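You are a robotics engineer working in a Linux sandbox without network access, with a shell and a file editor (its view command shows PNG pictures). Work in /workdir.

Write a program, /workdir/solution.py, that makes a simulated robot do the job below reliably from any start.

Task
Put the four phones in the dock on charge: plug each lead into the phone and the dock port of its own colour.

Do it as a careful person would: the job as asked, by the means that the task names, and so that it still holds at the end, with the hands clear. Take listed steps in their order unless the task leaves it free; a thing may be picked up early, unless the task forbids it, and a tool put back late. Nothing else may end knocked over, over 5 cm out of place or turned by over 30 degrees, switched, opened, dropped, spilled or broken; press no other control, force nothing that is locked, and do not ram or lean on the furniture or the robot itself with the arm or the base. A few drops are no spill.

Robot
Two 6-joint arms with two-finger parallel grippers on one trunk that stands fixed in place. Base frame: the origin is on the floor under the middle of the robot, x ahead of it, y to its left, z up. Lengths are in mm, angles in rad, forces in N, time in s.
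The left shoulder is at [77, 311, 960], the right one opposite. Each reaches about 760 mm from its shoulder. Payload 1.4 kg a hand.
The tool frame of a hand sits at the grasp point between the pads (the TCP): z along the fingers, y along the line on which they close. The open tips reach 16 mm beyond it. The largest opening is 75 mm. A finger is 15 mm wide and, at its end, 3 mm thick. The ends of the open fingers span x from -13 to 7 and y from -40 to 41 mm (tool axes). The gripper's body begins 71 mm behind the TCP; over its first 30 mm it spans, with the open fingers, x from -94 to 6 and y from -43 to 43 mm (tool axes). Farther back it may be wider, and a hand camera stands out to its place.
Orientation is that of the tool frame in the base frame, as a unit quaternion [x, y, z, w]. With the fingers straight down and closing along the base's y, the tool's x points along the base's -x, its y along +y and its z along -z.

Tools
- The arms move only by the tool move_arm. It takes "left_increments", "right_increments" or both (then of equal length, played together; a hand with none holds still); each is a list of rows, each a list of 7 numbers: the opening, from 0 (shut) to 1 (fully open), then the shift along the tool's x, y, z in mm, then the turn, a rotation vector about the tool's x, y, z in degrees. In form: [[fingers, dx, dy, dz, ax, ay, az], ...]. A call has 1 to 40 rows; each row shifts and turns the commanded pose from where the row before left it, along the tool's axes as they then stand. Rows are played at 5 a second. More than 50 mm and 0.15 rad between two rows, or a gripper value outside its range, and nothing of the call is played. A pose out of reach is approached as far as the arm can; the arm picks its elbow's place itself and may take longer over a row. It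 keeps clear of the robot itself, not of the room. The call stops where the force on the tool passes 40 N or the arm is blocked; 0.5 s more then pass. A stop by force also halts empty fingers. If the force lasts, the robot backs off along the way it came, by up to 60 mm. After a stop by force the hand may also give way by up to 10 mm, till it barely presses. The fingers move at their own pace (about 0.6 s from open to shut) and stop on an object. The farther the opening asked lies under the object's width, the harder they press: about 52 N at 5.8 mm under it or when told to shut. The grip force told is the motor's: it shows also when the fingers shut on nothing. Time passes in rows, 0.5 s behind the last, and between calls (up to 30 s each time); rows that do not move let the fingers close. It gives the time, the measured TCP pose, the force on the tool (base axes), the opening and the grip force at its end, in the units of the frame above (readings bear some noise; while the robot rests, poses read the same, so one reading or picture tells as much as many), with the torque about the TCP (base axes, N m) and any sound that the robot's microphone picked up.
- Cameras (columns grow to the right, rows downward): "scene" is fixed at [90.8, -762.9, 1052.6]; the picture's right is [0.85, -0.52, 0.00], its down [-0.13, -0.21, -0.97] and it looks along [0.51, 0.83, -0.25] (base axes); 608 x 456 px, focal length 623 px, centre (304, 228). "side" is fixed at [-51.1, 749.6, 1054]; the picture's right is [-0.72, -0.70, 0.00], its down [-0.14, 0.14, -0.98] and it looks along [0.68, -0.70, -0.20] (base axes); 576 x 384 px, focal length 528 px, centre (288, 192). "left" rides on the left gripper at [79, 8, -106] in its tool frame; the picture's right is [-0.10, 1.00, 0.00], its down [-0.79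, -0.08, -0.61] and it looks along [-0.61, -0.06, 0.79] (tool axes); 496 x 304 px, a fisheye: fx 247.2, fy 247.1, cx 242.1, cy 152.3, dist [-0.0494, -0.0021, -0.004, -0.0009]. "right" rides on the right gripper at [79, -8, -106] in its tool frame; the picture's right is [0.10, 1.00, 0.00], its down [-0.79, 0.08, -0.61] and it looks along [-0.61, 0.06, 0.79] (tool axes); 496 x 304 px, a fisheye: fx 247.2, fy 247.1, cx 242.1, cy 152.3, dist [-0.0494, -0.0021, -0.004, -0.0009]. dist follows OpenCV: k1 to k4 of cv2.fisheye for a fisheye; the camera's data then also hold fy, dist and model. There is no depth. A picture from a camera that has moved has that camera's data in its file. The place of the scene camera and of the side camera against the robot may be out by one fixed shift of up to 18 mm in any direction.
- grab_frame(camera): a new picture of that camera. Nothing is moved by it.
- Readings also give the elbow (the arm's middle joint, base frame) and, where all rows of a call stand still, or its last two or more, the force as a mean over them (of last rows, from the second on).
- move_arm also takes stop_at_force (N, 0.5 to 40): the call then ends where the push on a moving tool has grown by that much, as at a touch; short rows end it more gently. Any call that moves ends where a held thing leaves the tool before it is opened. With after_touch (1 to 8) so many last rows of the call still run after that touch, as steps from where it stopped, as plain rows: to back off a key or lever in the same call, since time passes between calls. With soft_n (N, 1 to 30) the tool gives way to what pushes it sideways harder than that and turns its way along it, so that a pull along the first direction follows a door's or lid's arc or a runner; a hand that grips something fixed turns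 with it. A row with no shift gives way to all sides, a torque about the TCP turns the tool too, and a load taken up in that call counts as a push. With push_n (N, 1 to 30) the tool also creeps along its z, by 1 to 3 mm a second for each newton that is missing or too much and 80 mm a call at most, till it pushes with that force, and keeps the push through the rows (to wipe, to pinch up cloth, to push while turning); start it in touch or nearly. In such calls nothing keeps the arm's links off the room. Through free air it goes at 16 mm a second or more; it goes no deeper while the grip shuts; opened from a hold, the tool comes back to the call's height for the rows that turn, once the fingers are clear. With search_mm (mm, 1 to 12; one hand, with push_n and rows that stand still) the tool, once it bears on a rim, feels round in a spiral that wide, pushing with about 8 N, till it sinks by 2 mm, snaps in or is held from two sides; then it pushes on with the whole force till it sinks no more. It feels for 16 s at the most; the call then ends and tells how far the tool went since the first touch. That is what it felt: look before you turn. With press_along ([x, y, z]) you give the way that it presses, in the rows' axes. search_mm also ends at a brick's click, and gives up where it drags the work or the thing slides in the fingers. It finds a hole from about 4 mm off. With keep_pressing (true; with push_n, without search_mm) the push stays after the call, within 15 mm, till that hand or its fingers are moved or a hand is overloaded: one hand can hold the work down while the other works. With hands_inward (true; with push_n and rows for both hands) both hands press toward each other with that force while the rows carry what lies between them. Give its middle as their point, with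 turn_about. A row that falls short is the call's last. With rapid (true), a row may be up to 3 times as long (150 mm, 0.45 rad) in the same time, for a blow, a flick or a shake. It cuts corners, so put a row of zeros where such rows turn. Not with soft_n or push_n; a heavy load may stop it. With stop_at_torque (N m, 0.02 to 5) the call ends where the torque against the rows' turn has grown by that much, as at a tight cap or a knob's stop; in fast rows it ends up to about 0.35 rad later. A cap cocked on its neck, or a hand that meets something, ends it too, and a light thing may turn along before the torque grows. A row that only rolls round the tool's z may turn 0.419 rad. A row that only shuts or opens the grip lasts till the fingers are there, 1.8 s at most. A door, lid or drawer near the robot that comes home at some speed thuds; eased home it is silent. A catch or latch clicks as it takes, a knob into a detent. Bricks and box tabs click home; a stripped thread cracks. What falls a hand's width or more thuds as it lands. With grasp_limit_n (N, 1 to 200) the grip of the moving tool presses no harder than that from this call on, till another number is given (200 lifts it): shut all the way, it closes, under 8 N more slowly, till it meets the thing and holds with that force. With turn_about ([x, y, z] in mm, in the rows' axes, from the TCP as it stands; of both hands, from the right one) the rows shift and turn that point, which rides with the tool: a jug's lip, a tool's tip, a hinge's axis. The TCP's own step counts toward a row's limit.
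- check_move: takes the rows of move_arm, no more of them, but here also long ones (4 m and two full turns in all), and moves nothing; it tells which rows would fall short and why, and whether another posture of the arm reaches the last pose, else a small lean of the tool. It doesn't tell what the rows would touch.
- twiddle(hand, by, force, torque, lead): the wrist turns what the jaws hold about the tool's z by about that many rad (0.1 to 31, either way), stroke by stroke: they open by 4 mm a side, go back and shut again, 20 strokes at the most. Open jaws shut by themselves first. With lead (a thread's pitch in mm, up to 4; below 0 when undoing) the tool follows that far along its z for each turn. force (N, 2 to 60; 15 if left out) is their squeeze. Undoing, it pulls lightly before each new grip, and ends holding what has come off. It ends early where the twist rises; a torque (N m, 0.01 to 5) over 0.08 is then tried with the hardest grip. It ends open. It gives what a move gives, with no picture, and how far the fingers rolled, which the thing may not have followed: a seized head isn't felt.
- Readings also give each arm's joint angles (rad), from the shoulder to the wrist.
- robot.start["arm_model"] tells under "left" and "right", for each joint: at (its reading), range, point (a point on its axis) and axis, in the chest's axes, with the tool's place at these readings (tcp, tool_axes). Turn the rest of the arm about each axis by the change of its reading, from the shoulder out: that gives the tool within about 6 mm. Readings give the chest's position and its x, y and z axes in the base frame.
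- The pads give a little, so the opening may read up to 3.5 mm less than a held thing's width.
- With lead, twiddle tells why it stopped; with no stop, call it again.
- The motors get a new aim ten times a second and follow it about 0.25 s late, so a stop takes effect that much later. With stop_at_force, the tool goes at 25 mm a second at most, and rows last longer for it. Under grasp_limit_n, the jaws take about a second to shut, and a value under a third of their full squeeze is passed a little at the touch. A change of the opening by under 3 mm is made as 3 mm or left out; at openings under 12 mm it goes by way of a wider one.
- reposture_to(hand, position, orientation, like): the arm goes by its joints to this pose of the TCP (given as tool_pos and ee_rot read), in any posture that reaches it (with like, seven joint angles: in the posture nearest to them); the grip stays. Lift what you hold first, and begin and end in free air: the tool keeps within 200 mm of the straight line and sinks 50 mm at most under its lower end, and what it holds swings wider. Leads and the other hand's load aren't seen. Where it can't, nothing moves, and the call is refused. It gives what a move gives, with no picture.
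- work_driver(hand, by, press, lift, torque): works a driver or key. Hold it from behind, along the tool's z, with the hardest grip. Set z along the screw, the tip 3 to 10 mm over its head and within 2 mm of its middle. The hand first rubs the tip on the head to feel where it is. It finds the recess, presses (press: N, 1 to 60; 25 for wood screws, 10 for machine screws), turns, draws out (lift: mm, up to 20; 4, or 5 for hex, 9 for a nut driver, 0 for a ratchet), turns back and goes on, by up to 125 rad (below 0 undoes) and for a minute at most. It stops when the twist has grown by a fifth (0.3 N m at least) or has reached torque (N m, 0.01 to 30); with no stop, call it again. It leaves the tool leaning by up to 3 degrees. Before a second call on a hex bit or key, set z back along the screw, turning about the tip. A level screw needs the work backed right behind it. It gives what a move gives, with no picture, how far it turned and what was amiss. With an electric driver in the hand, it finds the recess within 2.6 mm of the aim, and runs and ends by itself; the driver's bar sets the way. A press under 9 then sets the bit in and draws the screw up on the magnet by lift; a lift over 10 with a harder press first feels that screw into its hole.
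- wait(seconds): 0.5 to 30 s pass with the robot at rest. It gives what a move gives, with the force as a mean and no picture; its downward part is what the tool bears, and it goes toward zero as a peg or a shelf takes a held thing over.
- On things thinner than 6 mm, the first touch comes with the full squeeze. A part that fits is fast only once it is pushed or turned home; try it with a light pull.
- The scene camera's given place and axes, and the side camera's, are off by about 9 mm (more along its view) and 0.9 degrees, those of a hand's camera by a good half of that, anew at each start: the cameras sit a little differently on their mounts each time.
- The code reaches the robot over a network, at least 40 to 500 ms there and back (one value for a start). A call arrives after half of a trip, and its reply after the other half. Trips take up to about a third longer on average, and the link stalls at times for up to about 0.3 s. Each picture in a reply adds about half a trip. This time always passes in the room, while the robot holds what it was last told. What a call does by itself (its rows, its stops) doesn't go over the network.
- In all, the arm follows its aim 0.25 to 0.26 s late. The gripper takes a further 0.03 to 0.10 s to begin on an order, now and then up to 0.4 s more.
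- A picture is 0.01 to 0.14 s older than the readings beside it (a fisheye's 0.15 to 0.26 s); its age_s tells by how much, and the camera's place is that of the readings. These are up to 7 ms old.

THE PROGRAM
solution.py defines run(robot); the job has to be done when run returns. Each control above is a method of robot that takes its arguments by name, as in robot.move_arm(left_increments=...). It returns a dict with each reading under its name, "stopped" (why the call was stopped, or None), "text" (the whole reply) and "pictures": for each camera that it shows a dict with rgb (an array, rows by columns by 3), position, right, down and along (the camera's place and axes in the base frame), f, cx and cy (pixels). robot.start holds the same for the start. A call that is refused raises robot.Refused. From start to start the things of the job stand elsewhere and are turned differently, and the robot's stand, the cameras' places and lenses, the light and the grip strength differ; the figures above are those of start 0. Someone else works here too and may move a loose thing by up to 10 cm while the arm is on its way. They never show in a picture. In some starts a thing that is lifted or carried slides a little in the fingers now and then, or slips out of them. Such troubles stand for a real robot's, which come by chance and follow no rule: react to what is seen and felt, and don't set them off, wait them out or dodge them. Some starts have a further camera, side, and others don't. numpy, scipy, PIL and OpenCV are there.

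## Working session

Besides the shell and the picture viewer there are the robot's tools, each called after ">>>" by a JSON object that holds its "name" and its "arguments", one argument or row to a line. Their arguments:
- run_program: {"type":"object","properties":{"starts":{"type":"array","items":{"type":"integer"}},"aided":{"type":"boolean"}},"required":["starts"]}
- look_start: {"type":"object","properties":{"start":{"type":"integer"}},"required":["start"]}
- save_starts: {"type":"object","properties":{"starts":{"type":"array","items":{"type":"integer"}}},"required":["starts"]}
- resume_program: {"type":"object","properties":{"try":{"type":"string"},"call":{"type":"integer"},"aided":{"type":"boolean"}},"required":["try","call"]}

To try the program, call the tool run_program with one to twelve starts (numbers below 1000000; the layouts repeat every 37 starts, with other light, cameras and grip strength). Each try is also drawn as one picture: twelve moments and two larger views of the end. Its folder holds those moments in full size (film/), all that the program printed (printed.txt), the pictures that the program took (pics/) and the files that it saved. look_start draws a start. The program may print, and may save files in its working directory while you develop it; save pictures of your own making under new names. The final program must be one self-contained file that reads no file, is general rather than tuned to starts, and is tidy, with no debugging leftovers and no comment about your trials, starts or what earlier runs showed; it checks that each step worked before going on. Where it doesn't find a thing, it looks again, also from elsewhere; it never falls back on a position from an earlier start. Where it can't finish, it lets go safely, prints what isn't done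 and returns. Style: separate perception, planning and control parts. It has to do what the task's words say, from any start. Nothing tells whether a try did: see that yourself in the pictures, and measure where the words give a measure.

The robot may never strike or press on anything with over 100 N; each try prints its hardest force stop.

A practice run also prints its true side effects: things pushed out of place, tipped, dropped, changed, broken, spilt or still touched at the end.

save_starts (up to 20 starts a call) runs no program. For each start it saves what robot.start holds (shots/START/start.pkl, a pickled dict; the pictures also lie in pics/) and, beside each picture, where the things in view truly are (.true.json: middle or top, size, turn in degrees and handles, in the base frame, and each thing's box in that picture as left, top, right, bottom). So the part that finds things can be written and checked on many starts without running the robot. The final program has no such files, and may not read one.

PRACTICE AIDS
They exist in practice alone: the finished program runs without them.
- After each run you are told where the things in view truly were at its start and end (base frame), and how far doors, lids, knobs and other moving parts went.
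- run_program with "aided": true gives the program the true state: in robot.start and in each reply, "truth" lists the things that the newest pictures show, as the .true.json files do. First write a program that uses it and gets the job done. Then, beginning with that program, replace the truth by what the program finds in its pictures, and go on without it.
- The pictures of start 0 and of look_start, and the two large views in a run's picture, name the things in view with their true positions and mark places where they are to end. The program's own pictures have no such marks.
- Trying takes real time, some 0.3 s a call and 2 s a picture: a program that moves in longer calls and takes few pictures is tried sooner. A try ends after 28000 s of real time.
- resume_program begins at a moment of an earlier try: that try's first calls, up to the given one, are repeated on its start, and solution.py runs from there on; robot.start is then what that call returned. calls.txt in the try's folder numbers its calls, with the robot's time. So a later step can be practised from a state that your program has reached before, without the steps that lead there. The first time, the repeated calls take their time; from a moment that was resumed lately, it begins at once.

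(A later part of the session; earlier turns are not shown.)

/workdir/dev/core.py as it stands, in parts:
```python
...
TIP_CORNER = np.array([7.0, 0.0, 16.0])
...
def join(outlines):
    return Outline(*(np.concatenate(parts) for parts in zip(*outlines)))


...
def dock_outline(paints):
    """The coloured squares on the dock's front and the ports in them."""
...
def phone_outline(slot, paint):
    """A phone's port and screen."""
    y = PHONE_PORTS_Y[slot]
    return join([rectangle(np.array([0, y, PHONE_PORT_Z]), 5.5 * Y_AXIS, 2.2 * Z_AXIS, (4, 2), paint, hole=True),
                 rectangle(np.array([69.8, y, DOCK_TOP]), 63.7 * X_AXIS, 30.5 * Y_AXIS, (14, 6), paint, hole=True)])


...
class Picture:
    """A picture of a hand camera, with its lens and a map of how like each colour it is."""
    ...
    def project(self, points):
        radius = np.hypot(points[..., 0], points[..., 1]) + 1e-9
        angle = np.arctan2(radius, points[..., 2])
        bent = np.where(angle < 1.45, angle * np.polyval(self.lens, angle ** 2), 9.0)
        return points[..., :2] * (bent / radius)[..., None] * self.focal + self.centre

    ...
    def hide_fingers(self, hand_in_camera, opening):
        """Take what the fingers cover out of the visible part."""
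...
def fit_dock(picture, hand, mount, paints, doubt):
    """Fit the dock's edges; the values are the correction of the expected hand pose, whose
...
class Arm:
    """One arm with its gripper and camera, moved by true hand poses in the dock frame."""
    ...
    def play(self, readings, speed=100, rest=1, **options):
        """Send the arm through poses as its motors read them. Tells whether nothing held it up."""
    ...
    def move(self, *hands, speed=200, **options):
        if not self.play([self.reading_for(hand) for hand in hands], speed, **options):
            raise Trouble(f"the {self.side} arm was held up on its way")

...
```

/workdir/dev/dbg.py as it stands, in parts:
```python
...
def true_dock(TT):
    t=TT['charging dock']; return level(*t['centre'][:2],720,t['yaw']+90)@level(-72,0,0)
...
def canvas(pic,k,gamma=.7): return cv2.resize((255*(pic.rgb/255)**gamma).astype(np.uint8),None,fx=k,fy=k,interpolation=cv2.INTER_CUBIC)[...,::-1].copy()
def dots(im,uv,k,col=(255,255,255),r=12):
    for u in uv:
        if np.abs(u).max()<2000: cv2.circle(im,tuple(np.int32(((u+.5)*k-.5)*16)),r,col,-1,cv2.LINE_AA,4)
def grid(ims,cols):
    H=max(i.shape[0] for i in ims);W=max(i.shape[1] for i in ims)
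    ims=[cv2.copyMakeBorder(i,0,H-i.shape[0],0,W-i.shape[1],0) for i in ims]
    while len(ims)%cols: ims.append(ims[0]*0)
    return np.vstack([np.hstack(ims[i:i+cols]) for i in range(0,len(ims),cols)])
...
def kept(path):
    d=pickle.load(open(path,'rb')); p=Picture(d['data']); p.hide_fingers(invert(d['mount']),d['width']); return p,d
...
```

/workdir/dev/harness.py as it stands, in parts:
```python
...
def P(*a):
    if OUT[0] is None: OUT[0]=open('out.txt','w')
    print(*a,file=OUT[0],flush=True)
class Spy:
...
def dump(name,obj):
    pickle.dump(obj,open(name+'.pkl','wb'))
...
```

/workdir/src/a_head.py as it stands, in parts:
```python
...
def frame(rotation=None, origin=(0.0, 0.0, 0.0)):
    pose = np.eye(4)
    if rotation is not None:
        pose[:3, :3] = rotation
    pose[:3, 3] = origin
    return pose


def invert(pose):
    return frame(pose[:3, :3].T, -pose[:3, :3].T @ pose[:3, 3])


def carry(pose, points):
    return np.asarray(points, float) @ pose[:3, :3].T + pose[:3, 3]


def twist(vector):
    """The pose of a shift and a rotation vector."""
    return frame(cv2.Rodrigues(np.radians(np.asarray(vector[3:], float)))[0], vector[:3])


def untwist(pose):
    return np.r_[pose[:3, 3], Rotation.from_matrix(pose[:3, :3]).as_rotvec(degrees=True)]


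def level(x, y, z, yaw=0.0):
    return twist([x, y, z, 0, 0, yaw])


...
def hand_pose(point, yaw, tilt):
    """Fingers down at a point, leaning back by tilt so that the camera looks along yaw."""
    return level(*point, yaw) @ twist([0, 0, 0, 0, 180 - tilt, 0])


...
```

```bash
cd /workdir; for s in 0 2 4 5 6 16 20 28 36; do echo == $s; cat runs/014_start$s/out.txt | cut -c1-150; done; ls runs/014_start0; cat runs/014_start0/calls.txt | tail -5
```

```text
== 0
5 left [-13.  36. 139.  -0.  -9.  -1.] [-6.5  6.1  0.2  0.7  1.5  0.2] (341, np.float64(0.95))
7 left [-14.  63.  88.  20. -25.   0.] [ 1.5  2.9 -0.6 -0.3 -0.3 -0.1] (324, np.float64(0.94))
9 left [-15. 191.  90. -25. -11.   0.] [-0.2  1.6 -1.5 -0.3 -0.8 -0. ] (191, np.float64(0.83))
dock [492.65   4.59 719.06  -3.23  -0.35  -0.41   0.96  -0.01  -1.34  -0.59] [0, 1, 2, 3] [-1.54  0.74  4.32]
12 left [ 20. 299. 118.  -0.  -5.  -0.] [ 1.1  0.6  0.8  0.3 -0.1 -0.1] (140, np.float64(0.91))
15 left [ 71. 270. 121.  -1. -15.   0.] [-0.8  0.8 -1.1 -0.2 -0.1  0.6] (98, np.float64(0.93))
18 left [150. 239. 120.  -0. -30.  -0.] [0. 0. 0. 0. 0. 0.] None
23 right [-22. -31. 126.  -2.  -8.  -4.] [ 16.1 -11.5  13.8   6.6   5.    1.9] (324, np.float64(0.93))
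25 right [-12. -59.  89. -20. -24.  -0.] [0. 0. 0. 0. 0. 0.] None
27 right [ -14. -190.   90.   25.  -10.   -0.] [0. 0. 0. 0. 0. 0.] None
31 right [-30. -29. 125.  -3.  -7.  -5.] [12.7 -0.4 13.6  5.8  4.   2.3] (319, np.float64(0.92))
33 right [-12. -61.  89. -20. -25.  -1.] [0. 0. 0. 0. 0. 0.] None
35 right [  -8. -182.  105.   25.  -14.   -1.] [-12.8   4.4 -13.8   0.7  -4.2   0. ] (205, np.float64(0.82))
39 right [-25. -38. 128.  -3.  -7.  -5.] [ 5.8 -5.8  9.8  6.1  4.6  2.4] (325, np.float64(0.93))
41 right [-10. -61.  87. -20. -25.  -0.] [0. 0. 0. 0. 0. 0.] None
43 right [  -3. -182.  107.   25.  -14.    1.] [-18.1   2.5 -15.3  -1.2  -3.9  -0.4] (175, np.float64(0.72))
the right camera did not find the dock
41.614808559417725
== 2
5 left [-12.  21. 146.   1.  -8.   3.] [-9.4 -8.3 -3.5 -3.1  1.7 -1.1] (340, np.float64(0.96))
7 left [-13.  62.  89.  20. -25.   0.] [ 1.   1.8 -0.8 -0.1 -0.5  0.1] (333, np.float64(0.92))
9 left [-13. 189.  92. -25. -10.   0.] [-2.   1.1 -1.8 -0.2 -0.2 -0. ] (189, np.float64(0.81))
dock [433.81 -33.33 724.17   5.8   -0.05  -0.32   0.37   2.56   0.85  -0.28] [0, 1, 2, 3] [ 3.38 -2.79 -7.4 ]
12 left [ 22. 299. 121.  -0.  -5.  -0.] [-1.2 -0.7 -0.5  0.2 -0.2 -0.1] (149, np.float64(0.89))
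15 left [150. 286. 121.  -0. -15.  -0.] [ 0.3 -1.1 -0.   0.  -0.   0.1] (48, np.float64(1.0))
18 left [189. 250. 120.  -0. -30.  -0.] [0. 0. 0. 0. 0. 0.] None
23 right [-21. -45. 126.   1. -13.   1.] [  1.5 -13.9  14.2  -1.3  -2.9  -0.8] (322, np.float64(0.91))
25 right [-11. -61.  88. -20. -25.  -0.] [ 1.1 -1.4  0.7  0.   0.1  0.1] (294, np.float64(0.89))
27 right [ -17. -190.   91.   25.  -11.   -1.] [ 2.1  0.8 -1.5  0.5 -0.7 -0.1] (166, np.float64(0.79))
dock [458.7  -37.93 703.49   4.8   -0.3    0.98   0.92  -4.67  -0.47  -1.37] [0, 1, 2, 3] [-0.35  2.29 10.75]
30 right [  18. -301.  121.   -0.   -5.    0.] [ 1.5 -0.2  0.2 -0.3  0.  -0.1] (128, np.float64(0.9))
33 right [ 104. -280.  115.   -0.  -13.    0.] [0. 0. 0. 0. 0. 0.] None
36 right [ 175. -245.  124.    0.  -31.   -0.] [0. 0. 0. 0. 0. 0.] None
26.310847282409668
== 4
5 left [-19.  31. 135.  -0. -10.  -0.] [-2.9 -1.2  4.3  0.2  0.3  0.2] (327, np.float64(0.95))
7 left [ -9.  60.  88.  20. -25.  -1.] [-0.5  0.3  0.3  0.6 -0.4 -0.2] (304, np.float64(0.89))
9 left [-12. 191.  94. -25. -10.   1.] [-0.6  1.  -1.3 -0.6  0.2 -0.3] (180, np.float64(0.81))
dock [386.83  29.3  714.11  -8.86   0.07   0.3    0.33  -0.51   0.51   1.35] [0, 1, 2, 3] [1.59 0.05 7.17]
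12 left [ 23. 300. 121.  -0.  -5.  -0.] [-1.3  0.8  0.4  0.2  0.2 -0. ] (119, np.float64(0.84))
15 left [152. 289. 123.  -0. -15.   0.] [0. 0. 0. 0. 0. 0.] None
18 left [189. 249. 121.  -0. -30.   0.] [0. 0. 0. 0. 0. 0.] None
27 right [-11. -28. 134.  -0.  -8.  -0.] [-8.7  0.4  8.4  0.3  2.   0.3] (321, np.float64(0.93))
29 right [-10. -60.  87. -20. -25.   0.] [-0.2 -0.4  1.9 -0.1 -0.5  0.1] (331, np.float64(0.93))
31 right [ -12. -191.   92.   25.  -10.   -0.] [-2.2  0.5 -0.5 -0.1 -0.5  0. ] (190, np.float64(0.84))
dock [379.97  31.89 714.36  -8.57  -0.25   0.65   0.47   0.65  -1.51   1.19] [0, 1, 2, 3] [-1.53 -0.14 -2.59]
34 right [  22. -300.  121.   -0.   -5.    0.] [-0.6  1.4  1.3 -0.4 -0.3  0.2] (142, np.float64(0.91))
37 right [ 150. -289.  123.    0.  -15.    0.] [-0.1  1.1 -0.5 -0.3 -0.1 -0.4] (56, np.float64(1.0))
40 right [ 189. -249.  119.    0.  -30.   -0.] [0. 0. 0. 0. 0. 0.] None
28.970340728759766
== 5
5 left [-34.  56. 132.  -2. -18.  -4.] [12.9 25.6  7.7  4.7 -7.2  2.7] (334, np.float64(0.92))
7 left [ -9.  58.  93.  20. -26.  -2.] [-0.6 -1.7 -0.3  1.5 -0.5 -0.5] (314, np.float64(0.88))
9 left [-13. 187.  91. -25. -10.   2.] [-3.  -1.   0.7 -1.1 -0.6  0.2] (197, np.float64(0.82))
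dock [447.    51.08 704.5   -2.01   0.13   0.46   0.94  -8.96  -0.25   3.21] [0, 1, 2, 3] [-2.48 -4.56  6.77]
12 left [ 20. 299. 122.   0.  -5.  -0.] [-0.5 -0.9 -1.1 -0.2  0.   0. ] (137, np.float64(0.84))
15 left [123. 286. 114.  -0. -13.  -0.] [0. 0. 0. 0. 0. 0.] None
18 left [190. 250. 120.  -0. -30.  -0.] [0. 0. 0. 0. 0. 0.] None
23 right [-14. -36. 138.   1. -10.  -0.] [-4.3 -4.8  5.4  0.   0.4 -0.3] (321, np.float64(0.9))
25 right [-12. -59.  89. -20. -25.  -1.] [ 2.8 -0.1 -0.3  0.2 -0.2 -0.1] (295, np.float64(0.9))
27 right [ -13. -189.   90.   25.  -11.   -0.] [-1.4  0.2  0.4  0.1 -0.8 -0.2] (186, np.float64(0.81))
dock [416.25  53.65 714.61  -1.04  -0.23   0.47   0.28  -0.73  -0.6   -1.07] [0, 1, 2, 3] [-5.83 -3.4  11.17]
30 right [  21. -299.  118.   -0.   -5.    0.] [-2.2  0.6  1.5  0.  -0.2  0.2] (137, np.float64(0.9))
33 right [ 147. -289.  120.    0.  -15.    0.] [ 0.9  0.8 -0.  -0.1 -0.1 -0.2] (46, np.float64(1.0))
36 right [ 190. -251.  120.    0.  -30.   -0.] [0. 0. 0. 0. 0. 0.] None
27.827945709228516
== 6
5 left [-12.  33. 135.  -0.  -9.  -0.] [-4.2  2.3  7.4  0.7  0.6  0.4] (321, np.float64(0.93))
7 left [ -9.  68.  94.  20. -25.  -1.] [-5.9  6.1 -1.1  0.3 -0.2 -0.2] (346, np.float64(0.93))
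9 left [-12. 183.  91. -25. -12.   0.] [-6.8 -4.2 -0.2 -0.1 -1.4 -0.2] (186, np.float64(0.79))
dock [359.8   61.92 730.76   2.46  -0.19  -0.44   1.89  -0.78  -1.08   3.24] [0, 1, 2, 3] [-0.5   4.87  0.93]
12 left [ 12. 290. 122.  -1.  -4.  -3.] [ 7.5 -9.8 -4.5  2.8  0.5  0.7] (112, np.float64(0.69))
15 left [148. 293. 119.   0. -14.  -1.] [ 4.6  2.9 -0.   1.5  0.5 -0.1] (43, np.float64(1.0))
18 left [191. 250. 119.  -0. -30.   1.] [0. 0. 0. 0. 0. 0.] None
23 right [-16. -26. 136.  -0. -11.  -1.] [-1.9  3.5  6.8  0.7 -0.9  0.4] (326, np.float64(0.93))
25 right [-11. -61.  88. -19. -25.  -0.] [ 1.3 -0.8 -0.4 -0.  -0.5  0.1] (340, np.float64(0.93))
27 right [ -15. -192.   91.   25.  -10.   -1.] [-0.3  0.1 -0.1  0.3 -0.5 -0.1] (202, np.float64(0.87))
dock [373.12  64.54 714.35   0.92   0.06   0.51   0.47  -1.31   1.08  -0.47] [0, 1, 2, 3] [ 1.52 -2.89 -3.3 ]
30 right [  21. -298.  120.   -0.   -5.    0.] [-0.4  0.8  0.2 -0.1 -0.4  0.2] (150, np.float64(0.85))
33 right [ 150. -287.  123.    0.  -15.    0.] [ 0.1  1.7 -0.4 -0.3 -0.  -0.3] (57, np.float64(1.0))
36 right [ 189. -250.  120.    0.  -30.    0.] [0. 0. 0. 0. 0. 0.] None
27.00510549545288
== 16
5 left [-25.  24. 132.   1. -12.   3.] [ 8.2 -6.2  8.5 -2.7 -1.8 -1.1] (331, np.float64(0.95))
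7 left [-12.  56.  91.  20. -25.  -0.] [ 2.9 -1.3 -0.9  0.1 -0.5  0.3] (330, np.float64(0.93))
9 left [-14. 188.  89. -25. -10.   1.] [-0.4 -1.1  0.4 -0.7 -0.2 -0.2] (198, np.float64(0.84))
dock [432.28 119.94 709.15   2.85   0.25   0.57   1.15  -1.92   2.98  -0.39] [0, 1, 2, 3] [-3.41 -0.74  4.77]
12 left [ 24. 299. 119.  -0.  -5.  -1.] [-0.5  0.3  1.4  0.3  0.1  0.1] (131, np.float64(0.9))
15 left [151. 293. 120.  -0. -15.   0.] [0. 0. 0. 0. 0. 0.] None
18 left [190. 251. 120.  -0. -30.   0.] [0. 0. 0. 0. 0. 0.] None
23 right [-32. -31. 130.  -1. -12.  -1.] [ 6.4  6.7  5.2  0.9 -0.9  0.9] (328, np.float64(0.95))
25 right [-12. -59.  88. -20. -25.   1.] [ 0.4  1.3  0.3 -0.9 -0.4 -0. ] (339, np.float64(0.93))
27 right [ -13. -187.   90.   25.  -10.   -1.] [-2.2  1.5 -0.9  0.2 -0.1 -0. ] (197, np.float64(0.85))
dock [431.83 109.52 714.35   3.58   0.42   0.64   0.12  -0.5    1.44   1.8 ] [0, 1, 2, 3] [ 5.24  1.43 -4.59]
30 right [  24. -300.  118.    0.   -5.    0.] [-4.1  1.6  1.7 -0.4 -0.   0.3] (145, np.float64(0.94))
33 right [ 129. -285.  122.   -0.  -15.    0.] [-0.8 -0.4 -0.5 -0.3 -0.2  0. ] (75, np.float64(0.99))
36 right [ 191. -250.  121.    0.  -30.   -0.] [0. 0. 0. 0. 0. 0.] None
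22.63430666923523
== 20
5 left [-22.  27. 142.   1. -10.   1.] [ 1.8 -3.  -1.9 -1.6  0.  -1.4] (346, np.float64(0.97))
7 left [-16.  60.  90.  19. -25.   0.] [ 3.4  1.4 -1.7 -0.3 -0.2  0.3] (281, np.float64(0.79))
9 left [-15. 191.  91. -25. -11.  -0.] [-0.3 -0.1 -0.5 -0.2 -0.5  0. ] (204, np.float64(0.87))
dock [495.95   9.99 719.53   1.08   0.02  -0.24   0.54   0.07   0.75  -1.83] [0, 1, 2, 3] [-3.02 -2.38  7.56]
12 left [ 22. 299. 123.  -0.  -5.  -1.] [-1.5  0.6  0.2  0.2 -0.1 -0.3] (135, np.float64(0.89))
15 left [ 90. 274. 124.  -0. -15.  -0.] [ 0.1 -0.5 -0.3  0.  -0.3  0.1] (89, np.float64(0.98))
18 left [170. 245. 122.   0. -30.  -0.] [0. 0. 0. 0. 0. 0.] None
23 right [-35. -29. 121.  -1.  -4.  -2.] [14.8  3.8 14.4  3.   7.9  0.4] (311, np.float64(0.93))
25 right [-10. -60.  89. -20. -25.  -0.] [0. 0. 0. 0. 0. 0.] None
27 right [ -14. -192.   91.   24.  -10.   -0.] [0. 0. 0. 0. 0. 0.] None
31 right [-29. -28. 137.  -1.  -7.  -0.] [-12.2  14.9  -3.4   0.6   3.8   1. ] (329, np.float64(0.95))
33 right [ -7. -57.  89. -20. -25.   1.] [-2.2  4.5  0.7 -1.1  0.1  0.1] (268, np.float64(0.76))
35 right [ -10. -189.   92.   25.  -10.    1.] [-3.9  0.7 -0.9 -0.9  0.2  0.3] (181, np.float64(0.77))
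dock [478.94  13.73 725.15   3.26   0.18   0.11  -0.93   4.27  -1.25   3.57] [0, 1, 2, 3] [ 0.47 -6.48  5.45]
38 right [  23. -300.  119.   -0.   -5.    0.] [-3.6  2.1  1.2 -0.1  0.2  0.1] (146, np.float64(0.87))
41 right [  89. -274.  121.   -0.  -16.   -0.] [ 1.1  0.2 -0.7  0.1 -0.5 -0. ] (87, np.float64(0.89))
44 right [ 150. -238.  121.   -0.  -30.    1.] [ 0.5  0.7 -0.  -0.2 -0.   0.1] (43, np.float64(0.96))
35.51641821861267
== 28
5 left [-20.  25. 136.   0. -11.   2.] [ 1.3 -4.9  3.5 -1.8 -1.3 -0.3] (333, np.float64(0.95))
7 left [-12.  59.  90.  20. -25.  -1.] [ 1.1 -0.8 -0.3  0.5 -0.3 -0. ] (317, np.float64(0.9))
9 left [-13. 188.  89. -25. -10.   0.] [-2.2 -0.8  0.4 -0.1 -0.2 -0.2] (182, np.float64(0.77))
dock [379.03 111.71 714.5    0.5    0.25   0.11   0.69  -1.     1.94   0.76] [0, 1, 2, 3] [-0.14 -3.69  6.95]
12 left [ 22. 300. 120.  -0.  -5.  -0.] [-1.6 -0.2 -1.  -0.   0.  -0.2] (119, np.float64(0.77))
15 left [150. 292. 120.  -0. -15.   0.] [0. 0. 0. 0. 0. 0.] None
18 left [189. 252. 119.  -0. -30.  -0.] [0. 0. 0. 0. 0. 0.] None
23 right [-21. -31. 141.   0. -10.  -0.] [0. 0. 0. 0. 0. 0.] None
25 right [-15. -62.  82. -21. -26.   0.] [ 5.3 -2.1  4.6  0.  -0.9  1.5] (298, np.float64(0.91))
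27 right [ -13. -187.   92.   25.  -10.    0.] [-2.9  1.8 -1.1 -0.4 -0.3 -0.1] (188, np.float64(0.82))
31 right [-21. -32. 133.   0. -11.   0.] [ 1.4 -2.4  6.2 -0.1 -0.5 -0.2] (332, np.float64(0.94))
33 right [ -9. -60.  88. -20. -25.   1.] [-1.3 -0.7  1.5 -0.4 -0.6  0.2] (303, np.float64(0.91))
35 right [ -12. -190.   92.   25.  -11.   -0.] [-2.6 -0.9 -0.8 -0.1 -0.7  0.1] (183, np.float64(0.81))
dock [377.81 108.3  713.86   0.88   0.07   0.53   0.45  -0.79   0.12   1.82] [0, 1, 2, 3] [ 1.9  -0.58 12.61]
38 right [  21. -301.  117.    0.   -5.    0.] [-0.8  1.   1.4 -0.3 -0.1  0.2] (139, np.float64(0.93))
41 right [ 149. -288.  121.    0.  -15.    0.] [ 0.2  0.9 -0.4 -0.3 -0.1 -0.3] (44, np.float64(1.0))
44 right [ 189. -250.  120.   -0.  -30.    0.] [0. 0. 0. 0. 0. 0.] None
35.52257418632507
== 36
7 left [-29.  22. 135.   2.  -9.   2.] [ 7.7 -9.1  3.5 -2.   1.1 -1.5] (326, np.float64(0.95))
9 left [-19.  59.  88.  19. -25.   2.] [ 6.9  1.5 -2.2 -1.3 -0.5  0.5] (319, np.float64(0.93))
11 left [-14. 188.  91. -25. -11.   0.] [ 1.  -1.  -0.5 -0.4 -0.7 -0.1] (196, np.float64(0.84))
dock [390.22  79.83 714.5    1.18  -0.21   0.37   1.01   0.13   0.09  -4.28] [0, 1, 2, 3] [ 0.35 -1.92  6.5 ]
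14 left [ 22. 299. 119.  -0.  -5.  -0.] [ 0.8  0.5  0.7  0.4 -0.1  0.1] (136, np.float64(0.92))
17 left [152. 290. 121.  -0. -15.   0.] [0. 0. 0. 0. 0. 0.] None
20 left [190. 249. 119.  -0. -30.   0.] [0. 0. 0. 0. 0. 0.] None
25 right [  3. -36. 145.  -1.  -7.  -1.] [-22.8  -6.4  -1.5   0.9   3.4   0.8] (335, np.float64(0.91))
27 right [-15. -61.  88. -19. -25.  -2.] [ 4.6 -1.7 -1.2  1.2 -0.1 -0.4] (334, np.float64(0.91))
29 right [ -16. -188.   92.   25.  -10.   -0.] [ 0.4  1.5 -2.8 -0.1 -0.3 -0. ] (199, np.float64(0.81))
dock [389.18  73.25 724.09   0.57  -0.88  -0.34   0.64   2.1   -2.2   -2.99] [0, 1, 2, 3] [ 3.95 -5.35 -5.57]
32 right [  22. -300.  120.    0.   -5.    0.] [-0.7  0.8  0.6 -0.3 -0.1 -0.1] (161, np.float64(0.9))
35 right [ 149. -287.  121.    0.  -15.    0.] [ 0.1  0.3 -0.2 -0.2 -0.1 -0.2] (59, np.float64(1.0))
38 right [ 188. -249.  118.    0.  -30.   -0.] [0. 0. 0. 0. 0. 0.] None
26.320058345794678
005_left.pkl
007_left.pkl
009_left.pkl
012_left.pkl
015_left.pkl
018_left.pkl
023_right.pkl
025_right.pkl
027_right.pkl
031_right.pkl
033_right.pkl
035_right.pkl
039_right.pkl
041_right.pkl
043_right.pkl
calls.txt
film
film.png
out.txt
pics
printed.txt
solution.py
41 69.9 s grab_frame
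42 73.1 s move_arm
43 73.5 s grab_frame
44 76.5 s move_arm
45 77.0 s grab_frame
```

```bash
cd /workdir; cat > dev/u1.py <<'E'
from dbg import *
def hand6(H): return np.r_[H[:3,3],Rotation.from_matrix(H[:3,:3]@np.diag([-1,1,-1])).as_euler('ZYX',degrees=True)]
ims=[]
for f in ['runs/014_start0/023_right.pkl','runs/014_start0/025_right.pkl','runs/014_start0/027_right.pkl','runs/014_start20/025_right.pkl','runs/014_start28/023_right.pkl','runs/014_start6/012_left.pkl']:
    p,d=kept(f)
    o=join([dock_outline((0,1,2,3))]+[phone_outline(s,s) for s in range(4)])
    im=canvas(p,1.5); dots(im,p.project(carry(invert(d['hand']@d['mount']),o.points)),1.5)
    D=np.diag(np.r_[12,12,12,3,3,3]**2.)
    fit=fit_dock(p,d['hand'],d['mount'],(0,1,2,3),D)
    dots(im,p.project(carry(fit.pose,o.points)),1.5,(0,0,255))
    print(f,fit.values,fit.inliers,fit.share,untwist(invert(invert(d['read'])@p.read_pose)@d['mount']))
    ims.append(im)
cv2.imwrite('v/u1.png',grid(ims,2))
E
cd dev; cd ..; python dev/u1.py
```

```text
runs/014_start0/023_right.pkl [-0.01  0.01 -0.01  0.    0.    0.  ] 326 0.9340974212034384 [ 3.67  3.72  4.39  0.45 -0.21 -0.67]
runs/014_start0/025_right.pkl [-26.    24.15 -41.67  -4.95  -4.83   2.75] 136 0.48398576512455516 [ 5.06  2.48  8.32  0.04  0.11 -0.3 ]
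runs/014_start0/027_right.pkl [-18.14   2.01 -27.32   0.93  -5.21   0.43] 206 0.824 [ 5.45  1.6   7.59 -0.04  0.06 -0.47]
runs/014_start20/025_right.pkl [-34.79  25.71 -17.2  -10.31  -3.5    3.66] 84 0.31343283582089554 [ 0.17 -5.73  5.13 -0.02  0.1   0.77]
runs/014_start28/023_right.pkl [ 5.14  1.12  5.65  0.14 -0.58  1.23] 330 0.9455587392550143 [ 2.01 -0.69 12.21 -0.12 -0.01  0.22]
runs/014_start6/012_left.pkl [-1.96 -8.88 14.89  1.44 -0.81 -0.08] 121 0.7034883720930233 [-0.26  5.05  0.83  0.09  0.03  0.44]
```

View /workdir/v/u1.png

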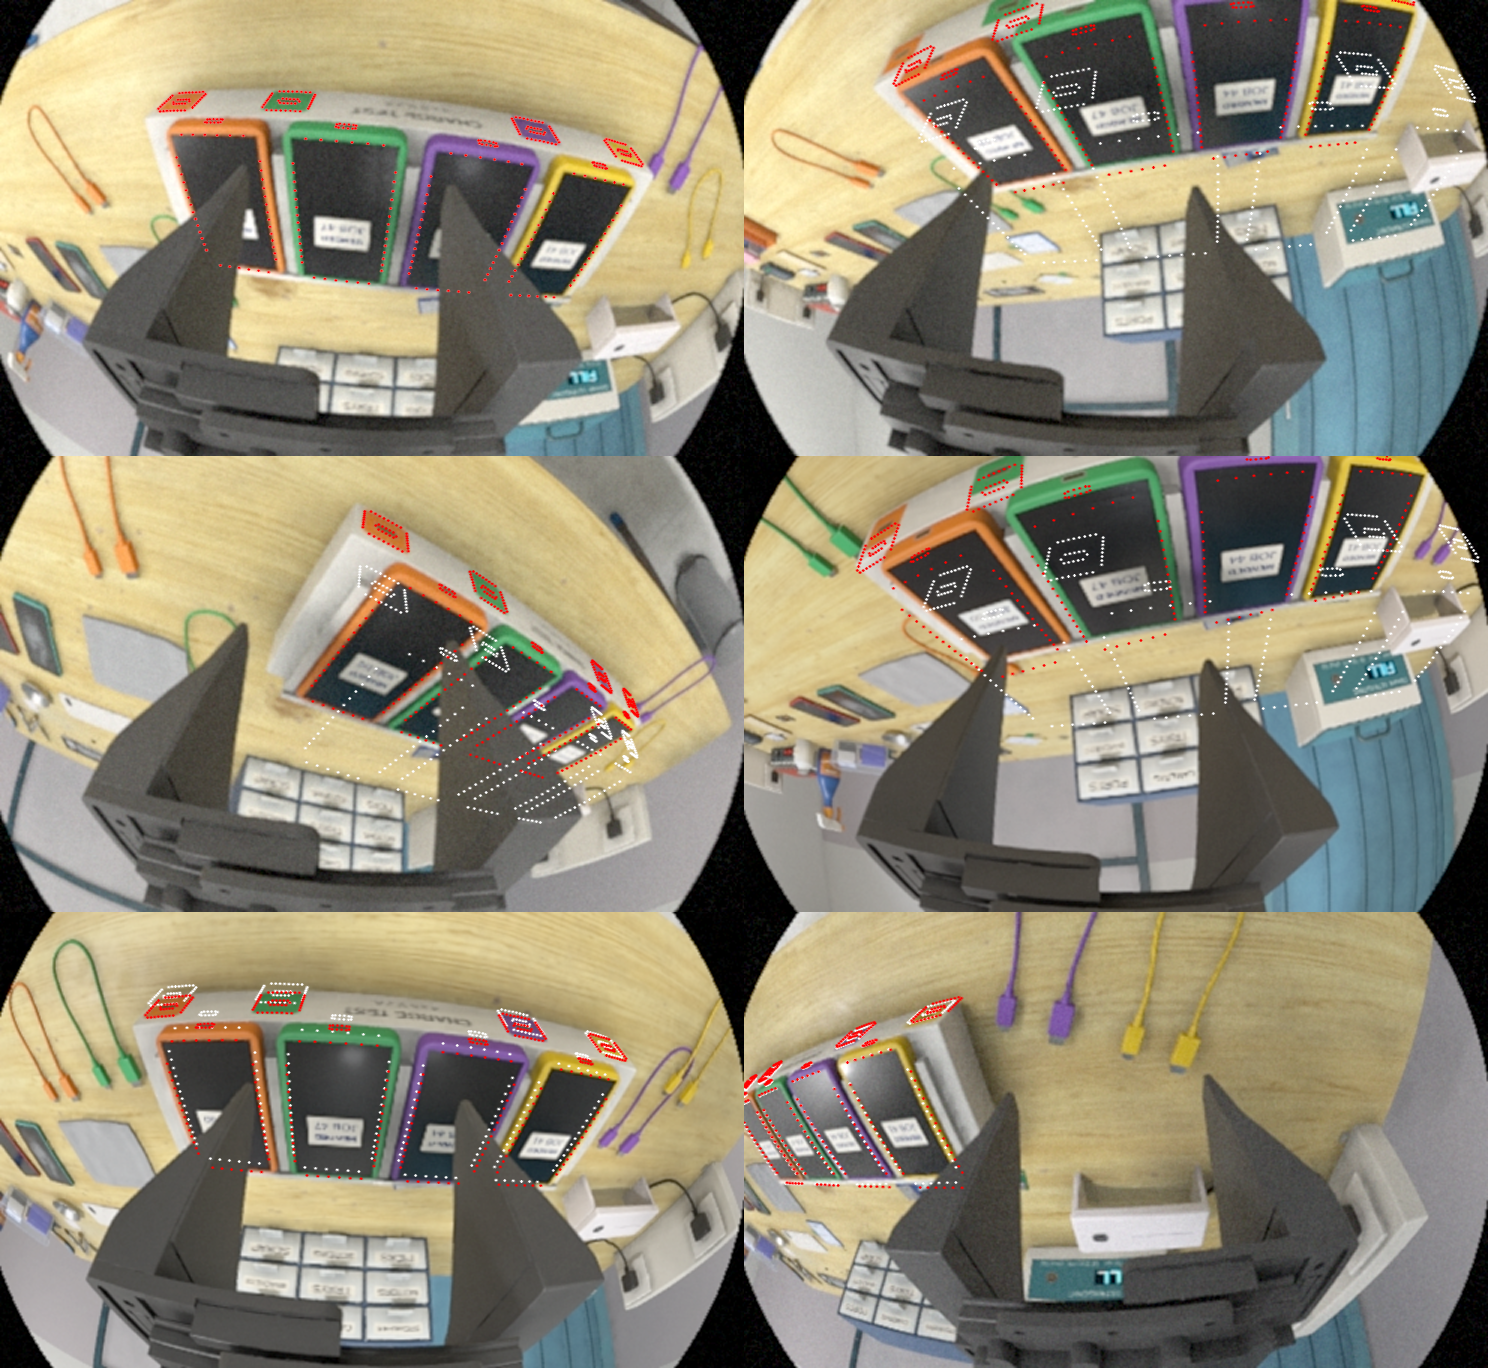

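```bash
cd /workdir; cat > dev/u2.py <<'E'
from dbg import *
import os
rows=[]
for s in (0,2,4,5,6,16,20,28,36):
  for f in sorted(glob.glob(f'runs/014_start{s}/0*.pkl')):
    p,d=kept(f)
    if 'charging dock' not in d['truth']: continue
    D=np.diag(np.r_[15,15,15,4,4,4]**2.) if not d['sighted'] else np.diag(np.r_[3,3,3,1,1,1]**2.)
    TD=true_dock(d['truth'])
    best=None
    for H0 in (d['hand'],invert(TD)@d['read']):
        fit=fit_dock(p,H0,d['mount'],(0,1,2,3),D)
        if best is None or fit.inliers>best[0].inliers: best=(fit,H0)
        if fit.share>.8: break
    fit,H0=best
    if fit.inliers<100 or fit.share<.68: continue
    H=TD@H0@twist(fit.values)
    T=frame(origin=-TIP_CORNER)
    dp=(H@T)[:3,3]-(d['read']@T)[:3,3]; dr=untwist(invert(d['read'])@H)[3:]
    print(s,os.path.basename(f)[:-4],'tcp',dp.round(1),'rot(hand)',dr.round(1),fit.inliers,'q',d['angles'].round(2))
    rows.append(dict(s=s,f=f,side=f.split('_')[-1][:-4],H=H,hand=H0@twist(fit.values),info=fit.information,angles=d['angles'],read=d['read'],TD=TD,mount=d['mount']))
pickle.dump(rows,open('dev/u2.pkl','wb'))
E
python dev/u2.py
```

```text
0 005_left tcp [2.  1.  0.8] rot(hand) [0.9 1.5 1.2] 341 q [0.53 1.06 0.63 1.29 1.66 0.47]
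0 007_left tcp [ 0.2  3.4 -0.5] rot(hand) [0.5 1.2 1.2] 324 q [0.56 0.77 1.38 0.68 1.92 0.8 ]
0 009_left tcp [2.1 1.3 2.1] rot(hand) [1.1 0.  0.9] 195 q [ 0.26  0.78  1.35  0.82  1.55 -0.23]
0 012_left tcp [ 4.2 -0.1 -0.8] rot(hand) [1.6 0.2 0.9] 140 q [ 0.01  1.05  0.75  1.26  1.58 -0.05]
0 023_right tcp [-11.3 -14.5 -29.7] rot(hand) [ 5.5  4.9 -4.5] 326 q [0.58 1.16 0.37 1.43 1.69 0.75]
0 025_right tcp [15.7  1.2 15. ] rot(hand) [ 0.1 -1.3 -3.1] 220 q [0.59 0.74 1.3  0.75 1.93 1.02]
0 027_right tcp [ 0.5 -3.9  1.2] rot(hand) [ 1.3  2.2 -3.1] 206 q [ 0.29  0.61  1.52  0.71  1.55 -0.01]
0 031_right tcp [ -8.4 -15.5 -16.1] rot(hand) [ 4.8  3.8 -4.1] 319 q [0.59 1.17 0.41 1.43 1.69 0.77]
0 033_right tcp [ 8.4 -3.4  5.1] rot(hand) [ 1.4 -0.5 -3.6] 305 q [0.6  0.77 1.3  0.75 1.93 1.03]
0 035_right tcp [ 0.4 -4.   1.6] rot(hand) [ 1.3  2.1 -3.1] 204 q [ 0.29  0.63  1.54  0.69  1.55 -0.01]
0 039_right tcp [ -8.1 -15.4 -23.2] rot(hand) [ 5.1  4.3 -4.1] 326 q [0.57 1.14 0.42 1.43 1.69 0.75]
0 041_right tcp [ 8.1 -3.9  4.7] rot(hand) [ 1.6 -0.3 -3.6] 291 q [0.59 0.75 1.31 0.74 1.93 1.02]
0 043_right tcp [ 0.  -3.4  1.4] rot(hand) [ 1.4  2.1 -3.2] 212 q [ 0.29  0.61  1.54  0.7   1.54 -0.01]
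2 005_left tcp [ 4.2  7.  -1. ] rot(hand) [-2.9  1.6  0.4] 341 q [0.7  0.99 0.72 1.31 1.7  0.82]
2 007_left tcp [ 2.5  8.  -2.6] rot(hand) [-3.   0.2  1.1] 332 q [0.72 0.69 1.5  0.72 1.96 1.13]
2 009_left tcp [0.1 4.5 0.2] rot(hand) [-1.8  2.7 -0.1] 189 q [0.4  0.52 1.76 0.63 1.56 0.07]
2 012_left tcp [-1.4  1.1  1.8] rot(hand) [-1.7  2.3 -0.1] 146 q [0.07 0.54 1.62 0.85 1.56 0.18]
2 023_right tcp [-1.2  6.   4. ] rot(hand) [-1.6 -2.9 -2.3] 322 q [0.5  0.68 1.38 0.93 1.64 0.42]
2 025_right tcp [-2.7  4.7  5.2] rot(hand) [-2.7 -2.3 -1.5] 294 q [0.52 0.62 1.65 0.62 1.87 0.76]
2 027_right tcp [0.9 2.4 5.3] rot(hand) [ 0.6 -3.6 -2.5] 167 q [ 0.2   0.65  1.58  0.79  1.53 -0.29]
2 030_right tcp [ 3.4 -0.3  1.1] rot(hand) [-0.4 -3.5 -2.6] 127 q [-0.07  0.88  1.05  1.18  1.56 -0.12]
4 005_left tcp [ 1.5 -0.8  2.3] rot(hand) [-0.1  0.3 -1.2] 328 q [0.63 0.54 1.56 0.88 1.65 0.44]
4 007_left tcp [0.9 0.3 2.4] rot(hand) [ 0.1 -0.1 -1.2] 304 q [0.63 0.44 1.95 0.44 1.88 0.75]
4 009_left tcp [ 0.7 -0.1  4.5] rot(hand) [-0.6  0.7 -1.7] 182 q [ 0.25  0.47  1.86  0.64  1.52 -0.36]
4 012_left tcp [3.1 0.1 2.5] rot(hand) [-0.1  0.7 -1.4] 119 q [-0.04  0.65  1.46  0.95  1.54 -0.22]
4 027_right tcp [ 1.8 -5.4 -0.9] rot(hand) [0.5 2.  1.7] 323 q [0.75 0.71 1.27 1.04 1.71 0.87]
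4 029_right tcp [ 0.9 -7.  -3. ] rot(hand) [1.4 1.1 1.3] 331 q [0.82 0.58 1.7  0.72 2.01 1.26]
4 031_right tcp [-1.4 -3.   0.6] rot(hand) [-0.9  1.2  2. ] 190 q [0.47 0.34 2.04 0.57 1.63 0.16]
4 034_right tcp [ 0.6  1.8 -3. ] rot(hand) [-1.7  1.   2.2] 143 q [0.08 0.31 1.95 0.78 1.61 0.2 ]
5 005_left tcp [ -2.6 -13.1   8.4] rot(hand) [ 2.7 -7.5 -5.1] 334 q [0.47 0.46 1.72 0.79 1.63 0.32]
5 007_left tcp [ -3.5 -13.1  10.1] rot(hand) [ 5.2 -5.6 -6.9] 330 q [0.51 0.55 1.76 0.64 1.88 0.72]
5 009_left tcp [-2.8 -5.2  4.6] rot(hand) [-2.7 -8.  -4.4] 197 q [ 0.18  0.59  1.7   0.82  1.55 -0.35]
5 012_left tcp [-2.5  4.3  2.5] rot(hand) [-1.5 -8.  -4.5] 137 q [-0.11  0.78  1.25  1.18  1.56 -0.21]
5 023_right tcp [ 2.6 -0.7  1.4] rot(hand) [-0.1  0.4 -0.8] 321 q [0.73 0.85 1.02 1.14 1.69 0.74]
5 025_right tcp [-0.  -0.2  0.6] rot(hand) [ 0.   0.1 -0.9] 298 q [0.77 0.71 1.47 0.77 1.97 1.11]
5 027_right tcp [ 2.4 -0.2  1.7] rot(hand) [-0.3 -0.6 -0.9] 186 q [0.46 0.55 1.73 0.68 1.59 0.06]
5 030_right tcp [ 5.5  1.8 -3. ] rot(hand) [-0.7 -0.5 -0.8] 140 q [0.13 0.58 1.57 0.92 1.59 0.17]
6 005_left tcp [ 15.2   5.7 -18.6] rot(hand) [ 0.2  0.6 -2.1] 321 q [0.6  0.36 1.74 0.9  1.67 0.57]
6 007_left tcp [ 15.9  13.7 -14.8] rot(hand) [-0.2  0.4 -2. ] 348 q [0.64 0.23 2.12 0.53 1.93 0.92]
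6 009_left tcp [ 15.4  -1.4 -14.5] rot(hand) [-0.  -0.6 -2.5] 187 q [ 0.19  0.19  2.17  0.6   1.54 -0.26]
6 012_left tcp [ 3.5 -0.7  0.5] rot(hand) [ 1.7 -0.9 -2.7] 153 q [-0.19  0.34  1.86  0.87  1.56 -0.22]
6 023_right tcp [ 2.2  3.3 -0.3] rot(hand) [ 0.6 -0.9 -0.6] 325 q [0.83 0.76 1.19 1.07 1.7  0.82]
6 025_right tcp [0.6 2.2 0.8] rot(hand) [ 0.  -1.5 -0.4] 340 q [0.85 0.63 1.61 0.74 1.95 1.15]
6 027_right tcp [1.1 1.9 1.1] rot(hand) [ 1.2 -0.9 -0.6] 199 q [0.52 0.45 1.89 0.64 1.58 0.08]
6 030_right tcp [ 2.4  3.1 -3.1] rot(hand) [ 0.5 -1.2 -0.6] 157 q [0.17 0.47 1.73 0.86 1.56 0.17]
16 005_left tcp [ 4.1 -0.5  2.4] rot(hand) [-2.5 -1.9  0.3] 328 q [0.43 0.5  1.63 0.86 1.66 0.5 ]
16 007_left tcp [ 0.6 -2.2  4. ] rot(hand) [-1.9 -2.8  0.6] 329 q [0.38 0.42 1.97 0.45 1.82 0.75]
16 009_left tcp [-0.2 -1.   3.2] rot(hand) [-3.2  0.4  0.3] 199 q [ 0.    0.47  1.87  0.64  1.47 -0.36]
16 012_left tcp [ 0.2 -2.2 -2.6] rot(hand) [-2.3  0.2  0.6] 127 q [-0.29  0.68  1.4   0.99  1.49 -0.23]
16 023_right tcp [ 3.1  0.3 -0.3] rot(hand) [ 1.2 -0.9  2.4] 329 q [0.82 1.14 0.5  1.36 1.69 0.73]
16 025_right tcp [1.6 0.  0.2] rot(hand) [ 0.6 -1.4  2.2] 339 q [0.81 0.91 1.13 0.89 1.93 1.02]
16 027_right tcp [0.5 0.6 2.1] rot(hand) [ 1.7 -0.   2.3] 197 q [0.54 0.75 1.4  0.82 1.56 0.01]
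16 030_right tcp [ 4.6  2.2 -2.3] rot(hand) [ 0.8 -0.3  2.5] 144 q [0.24 0.77 1.24 1.04 1.56 0.14]
20 005_left tcp [2.8 1.5 1.6] rot(hand) [-1.  0.  2.] 347 q [0.56 1.03 0.68 1.29 1.68 0.62]
20 007_left tcp [-0.4  1.   1.2] rot(hand) [-0.7 -0.8  2.4] 325 q [0.55 0.77 1.37 0.73 1.9  0.9 ]
20 009_left tcp [1.7 0.6 2.2] rot(hand) [-1.   0.2  2. ] 202 q [ 0.24  0.74  1.42  0.8   1.52 -0.13]
20 012_left tcp [2.2 1.2 2.6] rot(hand) [-0.9  0.   1.7] 137 q [-0.02  0.9   1.    1.15  1.55  0.03]
20 023_right tcp [-13.1 -18.9 -23.7] rot(hand) [3.7 8.  5.4] 312 q [0.6  1.18 0.36 1.4  1.66 0.49]
20 025_right tcp [14.  -3.   7.4] rot(hand) [0.8 1.5 5.6] 244 q [0.59 0.76 1.31 0.62 1.91 0.76]
20 027_right tcp [-2.3 -5.6 -0.9] rot(hand) [-1.2  3.8  6.5] 197 q [ 0.28  0.78  1.24  0.81  1.54 -0.26]
20 031_right tcp [  3.4 -10.3  -0.7] rot(hand) [1.3 3.8 5.9] 329 q [0.6  1.07 0.61 1.3  1.66 0.49]
20 033_right tcp [ 3.5 -9.  -4.3] rot(hand) [2.2 3.1 4.9] 321 q [0.59 0.77 1.37 0.64 1.91 0.76]
20 035_right tcp [-2.1 -5.3 -0.1] rot(hand) [-1.6  3.4  6.4] 184 q [ 0.29  0.76  1.37  0.78  1.54 -0.26]
20 038_right tcp [-1.7 -0.  -2.5] rot(hand) [-1.5  3.8  6.2] 150 q [ 0.03  0.92  0.98  1.09  1.59 -0.1 ]
28 005_left tcp [2.6 0.1 2.4] rot(hand) [-2.  -1.3 -1.2] 333 q [0.49 0.36 1.83 0.8  1.66 0.49]
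28 007_left tcp [ 0.2 -0.3  3.5] rot(hand) [-1.4 -1.9 -1.2] 318 q [0.45 0.27 2.19 0.38 1.83 0.75]
28 009_left tcp [-1.1 -0.1  2.9] rot(hand) [-2.2  0.2 -1.3] 184 q [ 0.02  0.32  2.09  0.58  1.47 -0.41]
28 012_left tcp [-0.4 -1.1  1.1] rot(hand) [-1.8  0.3 -1.4] 126 q [-0.3   0.52  1.67  0.88  1.51 -0.31]
28 023_right tcp [ 2.5  0.8 -0.4] rot(hand) [ 0.2 -0.6  1.7] 330 q [0.88 0.91 0.93 1.19 1.71 0.84]
28 025_right tcp [ 2.7 -1.4 -0.4] rot(hand) [ 0.2 -0.9  2. ] 298 q [0.91 0.76 1.41 0.82 1.98 1.2 ]
28 027_right tcp [1.3 0.2 1.7] rot(hand) [ 0.3 -0.9  1.8] 190 q [0.61 0.57 1.7  0.71 1.59 0.12]
28 031_right tcp [ 2.5  0.9 -0.3] rot(hand) [ 0.2 -0.5  1.7] 330 q [0.87 0.9  0.94 1.18 1.7  0.81]
28 033_right tcp [ 2.6 -1.2 -0.4] rot(hand) [ 0.2 -1.   1.8] 302 q [0.9  0.77 1.37 0.84 1.97 1.17]
28 035_right tcp [ 1.8 -0.7  1.5] rot(hand) [ 0.2 -0.8  2. ] 185 q [0.61 0.56 1.72 0.7  1.6  0.12]
28 038_right tcp [ 4.4  1.8 -3.2] rot(hand) [-0.5 -0.9  2.1] 140 q [0.28 0.53 1.65 0.89 1.59 0.22]
36 007_left tcp [3.9 4.4 1. ] rot(hand) [-0.9  0.9  5. ] 325 q [0.57 0.46 1.68 0.87 1.69 0.7 ]
36 009_left tcp [-0.5  2.3 -0.1] rot(hand) [-1.1  0.1  5.5] 319 q [0.55 0.36 2.05 0.46 1.92 0.96]
36 011_left tcp [2.1 0.6 2. ] rot(hand) [0.  0.8 4.6] 196 q [ 0.13  0.35  2.03  0.56  1.52 -0.2 ]
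36 014_left tcp [ 2.  -2.4 -2. ] rot(hand) [0.8 0.8 4.8] 139 q [-0.2   0.52  1.65  0.86  1.56 -0.1 ]
36 025_right tcp [  5.4 -10.2  -0.8] rot(hand) [ 0.3  3.4 -3.2] 334 q [0.77 0.97 0.77 1.28 1.7  0.82]
36 027_right tcp [  2.5 -11.6  -4.4] rot(hand) [ 1.3  2.7 -4. ] 334 q [0.87 0.71 1.47 0.78 2.02 1.21]
36 029_right tcp [ 2.2 -6.7  0.7] rot(hand) [-1.5  2.6 -2.9] 198 q [0.54 0.51 1.78 0.63 1.62 0.14]
36 032_right tcp [ 2.9 -2.1 -1.6] rot(hand) [-2.   2.5 -3. ] 161 q [0.2  0.53 1.63 0.85 1.63 0.23]
```

```bash
cd /workdir; cat > solution.py <<'E'
import sys; sys.path.insert(0,'/workdir/dev')
from harness import *
def run(robot):
    robot=Spy(robot); R=Arm(robot,'right')
    d=pickle.load(open('/workdir/runs/014_start0/023_right.pkl','rb'))
    R.move(hand_pose((330,-90,200),0,15),rest=2)
    for n in ('023','025','027'):
        d=pickle.load(open(f'/workdir/runs/014_start0/{n}_right.pkl','rb'))
        R.play([d['read']],200,2)
        P('move end',robot.last['clock'],hand6(R.read))
        t=robot.T['charging dock']; TD=level(*t['centre'][:2],720,t['yaw']+90)@level(-72,0,0)
        for k in range(4):
            r=robot.grab_frame(camera='right'); p=Picture(r['pictures']['right']); p.hide_fingers(invert(d['mount']),75)
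            if k==0: P(list(r.keys()),r['pictures']['right'].keys())
            H0=invert(TD)@R.read
            f=fit_dock(p,H0,d['mount'],(0,1,2,3),np.diag(np.r_[15,15,15,4,4,4]**2.))
            P(r.get('clock'),r['pictures']['right'].get('age_s'),'read',untwist(invert(R.read)@p.read_pose@invert(R.given_mount)),'true',f.values,f.inliers)
E
```

```text
(no output)
```

>>> {"name": "run_program", "arguments": {
  "starts": [0],
  "aided": true
}}

```text
start 0: the program ran to its end; ended at 19 s after 16 calls; force stops 0; side effects: none; picture: runs/015_start0/film.png
truly, at the start (base frame, mm): yellow lead middle [561.0, 348.0, 722.0]; wide yellow plug middle [623.0, 411.0, 724.0], turned -58.0 degrees; slim yellow plug middle [645.0, 375.0, 724.0], turned -58.0 degrees; purple lead middle [439.0, 256.0, 722.0]; wide purple plug middle [526.0, 267.0, 724.0], turned -96.0 degrees; slim purple plug middle [522.0, 225.0, 724.0], turned -96.0 degrees; green lead middle [677.0, -239.0, 722.0]; wide green plug middle [757.0, -203.0, 724.0], turned -80.0 degrees; slim green plug middle [765.0, -244.0, 724.0], turned -80.0 degrees; orange lead middle [518.0, -383.0, 722.0]; wide orange plug middle [590.0, -331.0, 724.0], turned -68.0 degrees; slim orange plug middle [606.0, -370.0, 724.0], turned -68.0 degrees; orange phone middle [557.0, -122.0, 771.0], turned -94.0 degrees; green phone middle [562.0, -40.0, 771.0], turned -94.0 degrees; charging dock middle [568.0, 0.0, 748.0], turned -94.0 degrees; purple phone middle [567.0, 42.0, 771.0], turned -94.0 degrees
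truly, at the end (base frame, mm): yellow lead middle [561.0, 348.0, 722.0]; wide yellow plug middle [623.0, 411.0, 724.0], turned -58.0 degrees; slim yellow plug middle [645.0, 375.0, 724.0], turned -58.0 degrees; purple lead middle [439.0, 256.0, 722.0]; wide purple plug middle [526.0, 267.0, 724.0], turned -96.0 degrees; slim purple plug middle [522.0, 225.0, 724.0], turned -96.0 degrees; green lead middle [677.0, -239.0, 722.0]; wide green plug middle [757.0, -203.0, 724.0], turned -80.0 degrees; slim green plug middle [765.0, -244.0, 724.0], turned -80.0 degrees; orange lead middle [518.0, -383.0, 722.0]; wide orange plug middle [590.0, -331.0, 724.0], turned -68.0 degrees; slim orange plug middle [606.0, -370.0, 724.0], turned -68.0 degrees; orange phone middle [557.0, -122.0, 771.0], turned -94.0 degrees; green phone middle [562.0, -40.0, 771.0], turned -94.0 degrees; charging dock middle [568.0, 0.0, 748.0], turned -94.0 degrees; purple phone middle [567.0, 42.0, 771.0], turned -94.0 degrees
```

```bash
cd /workdir; cat runs/015_start0/out.txt runs/015_start0/calls.txt
```

```text
move end 4.1 [487.74  -7.11 877.82 -10.6  -13.6    2.66]
['stopped', 'text', 'taken', 'truth', 'pictures'] dict_keys(['position', 'right', 'down', 'along', 'f', 'cx', 'cy', 'fy', 'dist', 'model', 'age_s', 'rgb'])
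None 0.166 read [ 3.07 -2.38  1.87  0.61  0.64 -0.17] true [ 16.21 -21.04  18.24   5.59   5.09  -4.58] 332
None 0.165 read [ 2.34 -1.84  0.91  0.43  0.47 -0.15] true [  2.3  -11.42   2.97   2.71   1.86  -3.96] 337
None 0.188 read [ 2.33 -1.84  0.91  0.43  0.46 -0.15] true [  2.39 -11.29   3.03   2.76   1.8   -3.95] 337
None 0.187 read [ 2.22 -1.82  0.92  0.42  0.46 -0.15] true [  2.36 -11.42   3.04   2.71   1.8   -3.95] 339
move end 9.7 [494.04 -35.3  842.39 -29.95 -26.77   7.65]
['stopped', 'text', 'taken', 'truth', 'pictures'] dict_keys(['position', 'right', 'down', 'along', 'f', 'cx', 'cy', 'fy', 'dist', 'model', 'age_s', 'rgb'])
None 0.174 read [ 0.5   0.16 -0.31  0.05 -0.14 -0.11] true [-9.74 -0.51 -0.38  1.64 -0.36 -3.74] 275
None 0.193 read [ 1.72 -1.51  0.34  0.28 -0.01 -0.22] true [-1.67 -9.68  4.72  2.96  0.5  -4.39] 326
None 0.172 read [ 1.73 -1.52  0.35  0.28 -0.01 -0.22] true [-1.66 -9.72  4.69  2.96  0.52 -4.39] 325
None 0.168 read [ 1.81 -1.66  0.4   0.28 -0.01 -0.22] true [-1.63 -9.68  4.66  2.98  0.53 -4.39] 323
move end 16.0 [ 480.19 -171.64  837.83   17.06  -17.72    1.07]
['stopped', 'text', 'taken', 'truth', 'pictures'] dict_keys(['position', 'right', 'down', 'along', 'f', 'cx', 'cy', 'fy', 'dist', 'model', 'age_s', 'rgb'])
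None 0.182 read [-0.62 -0.21  0.24 -0.11  0.   -0.06] true [ 0.96 -4.81 -1.24  1.18  2.13 -3.16] 215
None 0.171 read [-0.61 -0.2   0.24 -0.12  0.   -0.06] true [ 1.07 -4.74 -1.46  1.24  2.11 -3.15] 218
None 0.194 read [-0.61 -0.2   0.24 -0.12  0.   -0.06] true [ 1.12 -4.66 -1.83  1.29  2.15 -3.13] 214
None 0.194 read [-0.61 -0.2   0.24 -0.12  0.   -0.06] true [ 1.02 -4.81 -1.54  1.18  2.19 -3.15] 210
1 1.8 s move_arm
2 4.1 s move_arm
3 4.6 s grab_frame
4 5.5 s grab_frame
5 6.3 s grab_frame
6 7.2 s grab_frame
7 9.7 s move_arm
8 10.2 s grab_frame
9 11.1 s grab_frame
10 11.9 s grab_frame
11 12.8 s grab_frame
12 16.0 s move_arm
13 16.4 s grab_frame
14 17.3 s grab_frame
15 18.2 s grab_frame
16 19.0 s grab_frame
```

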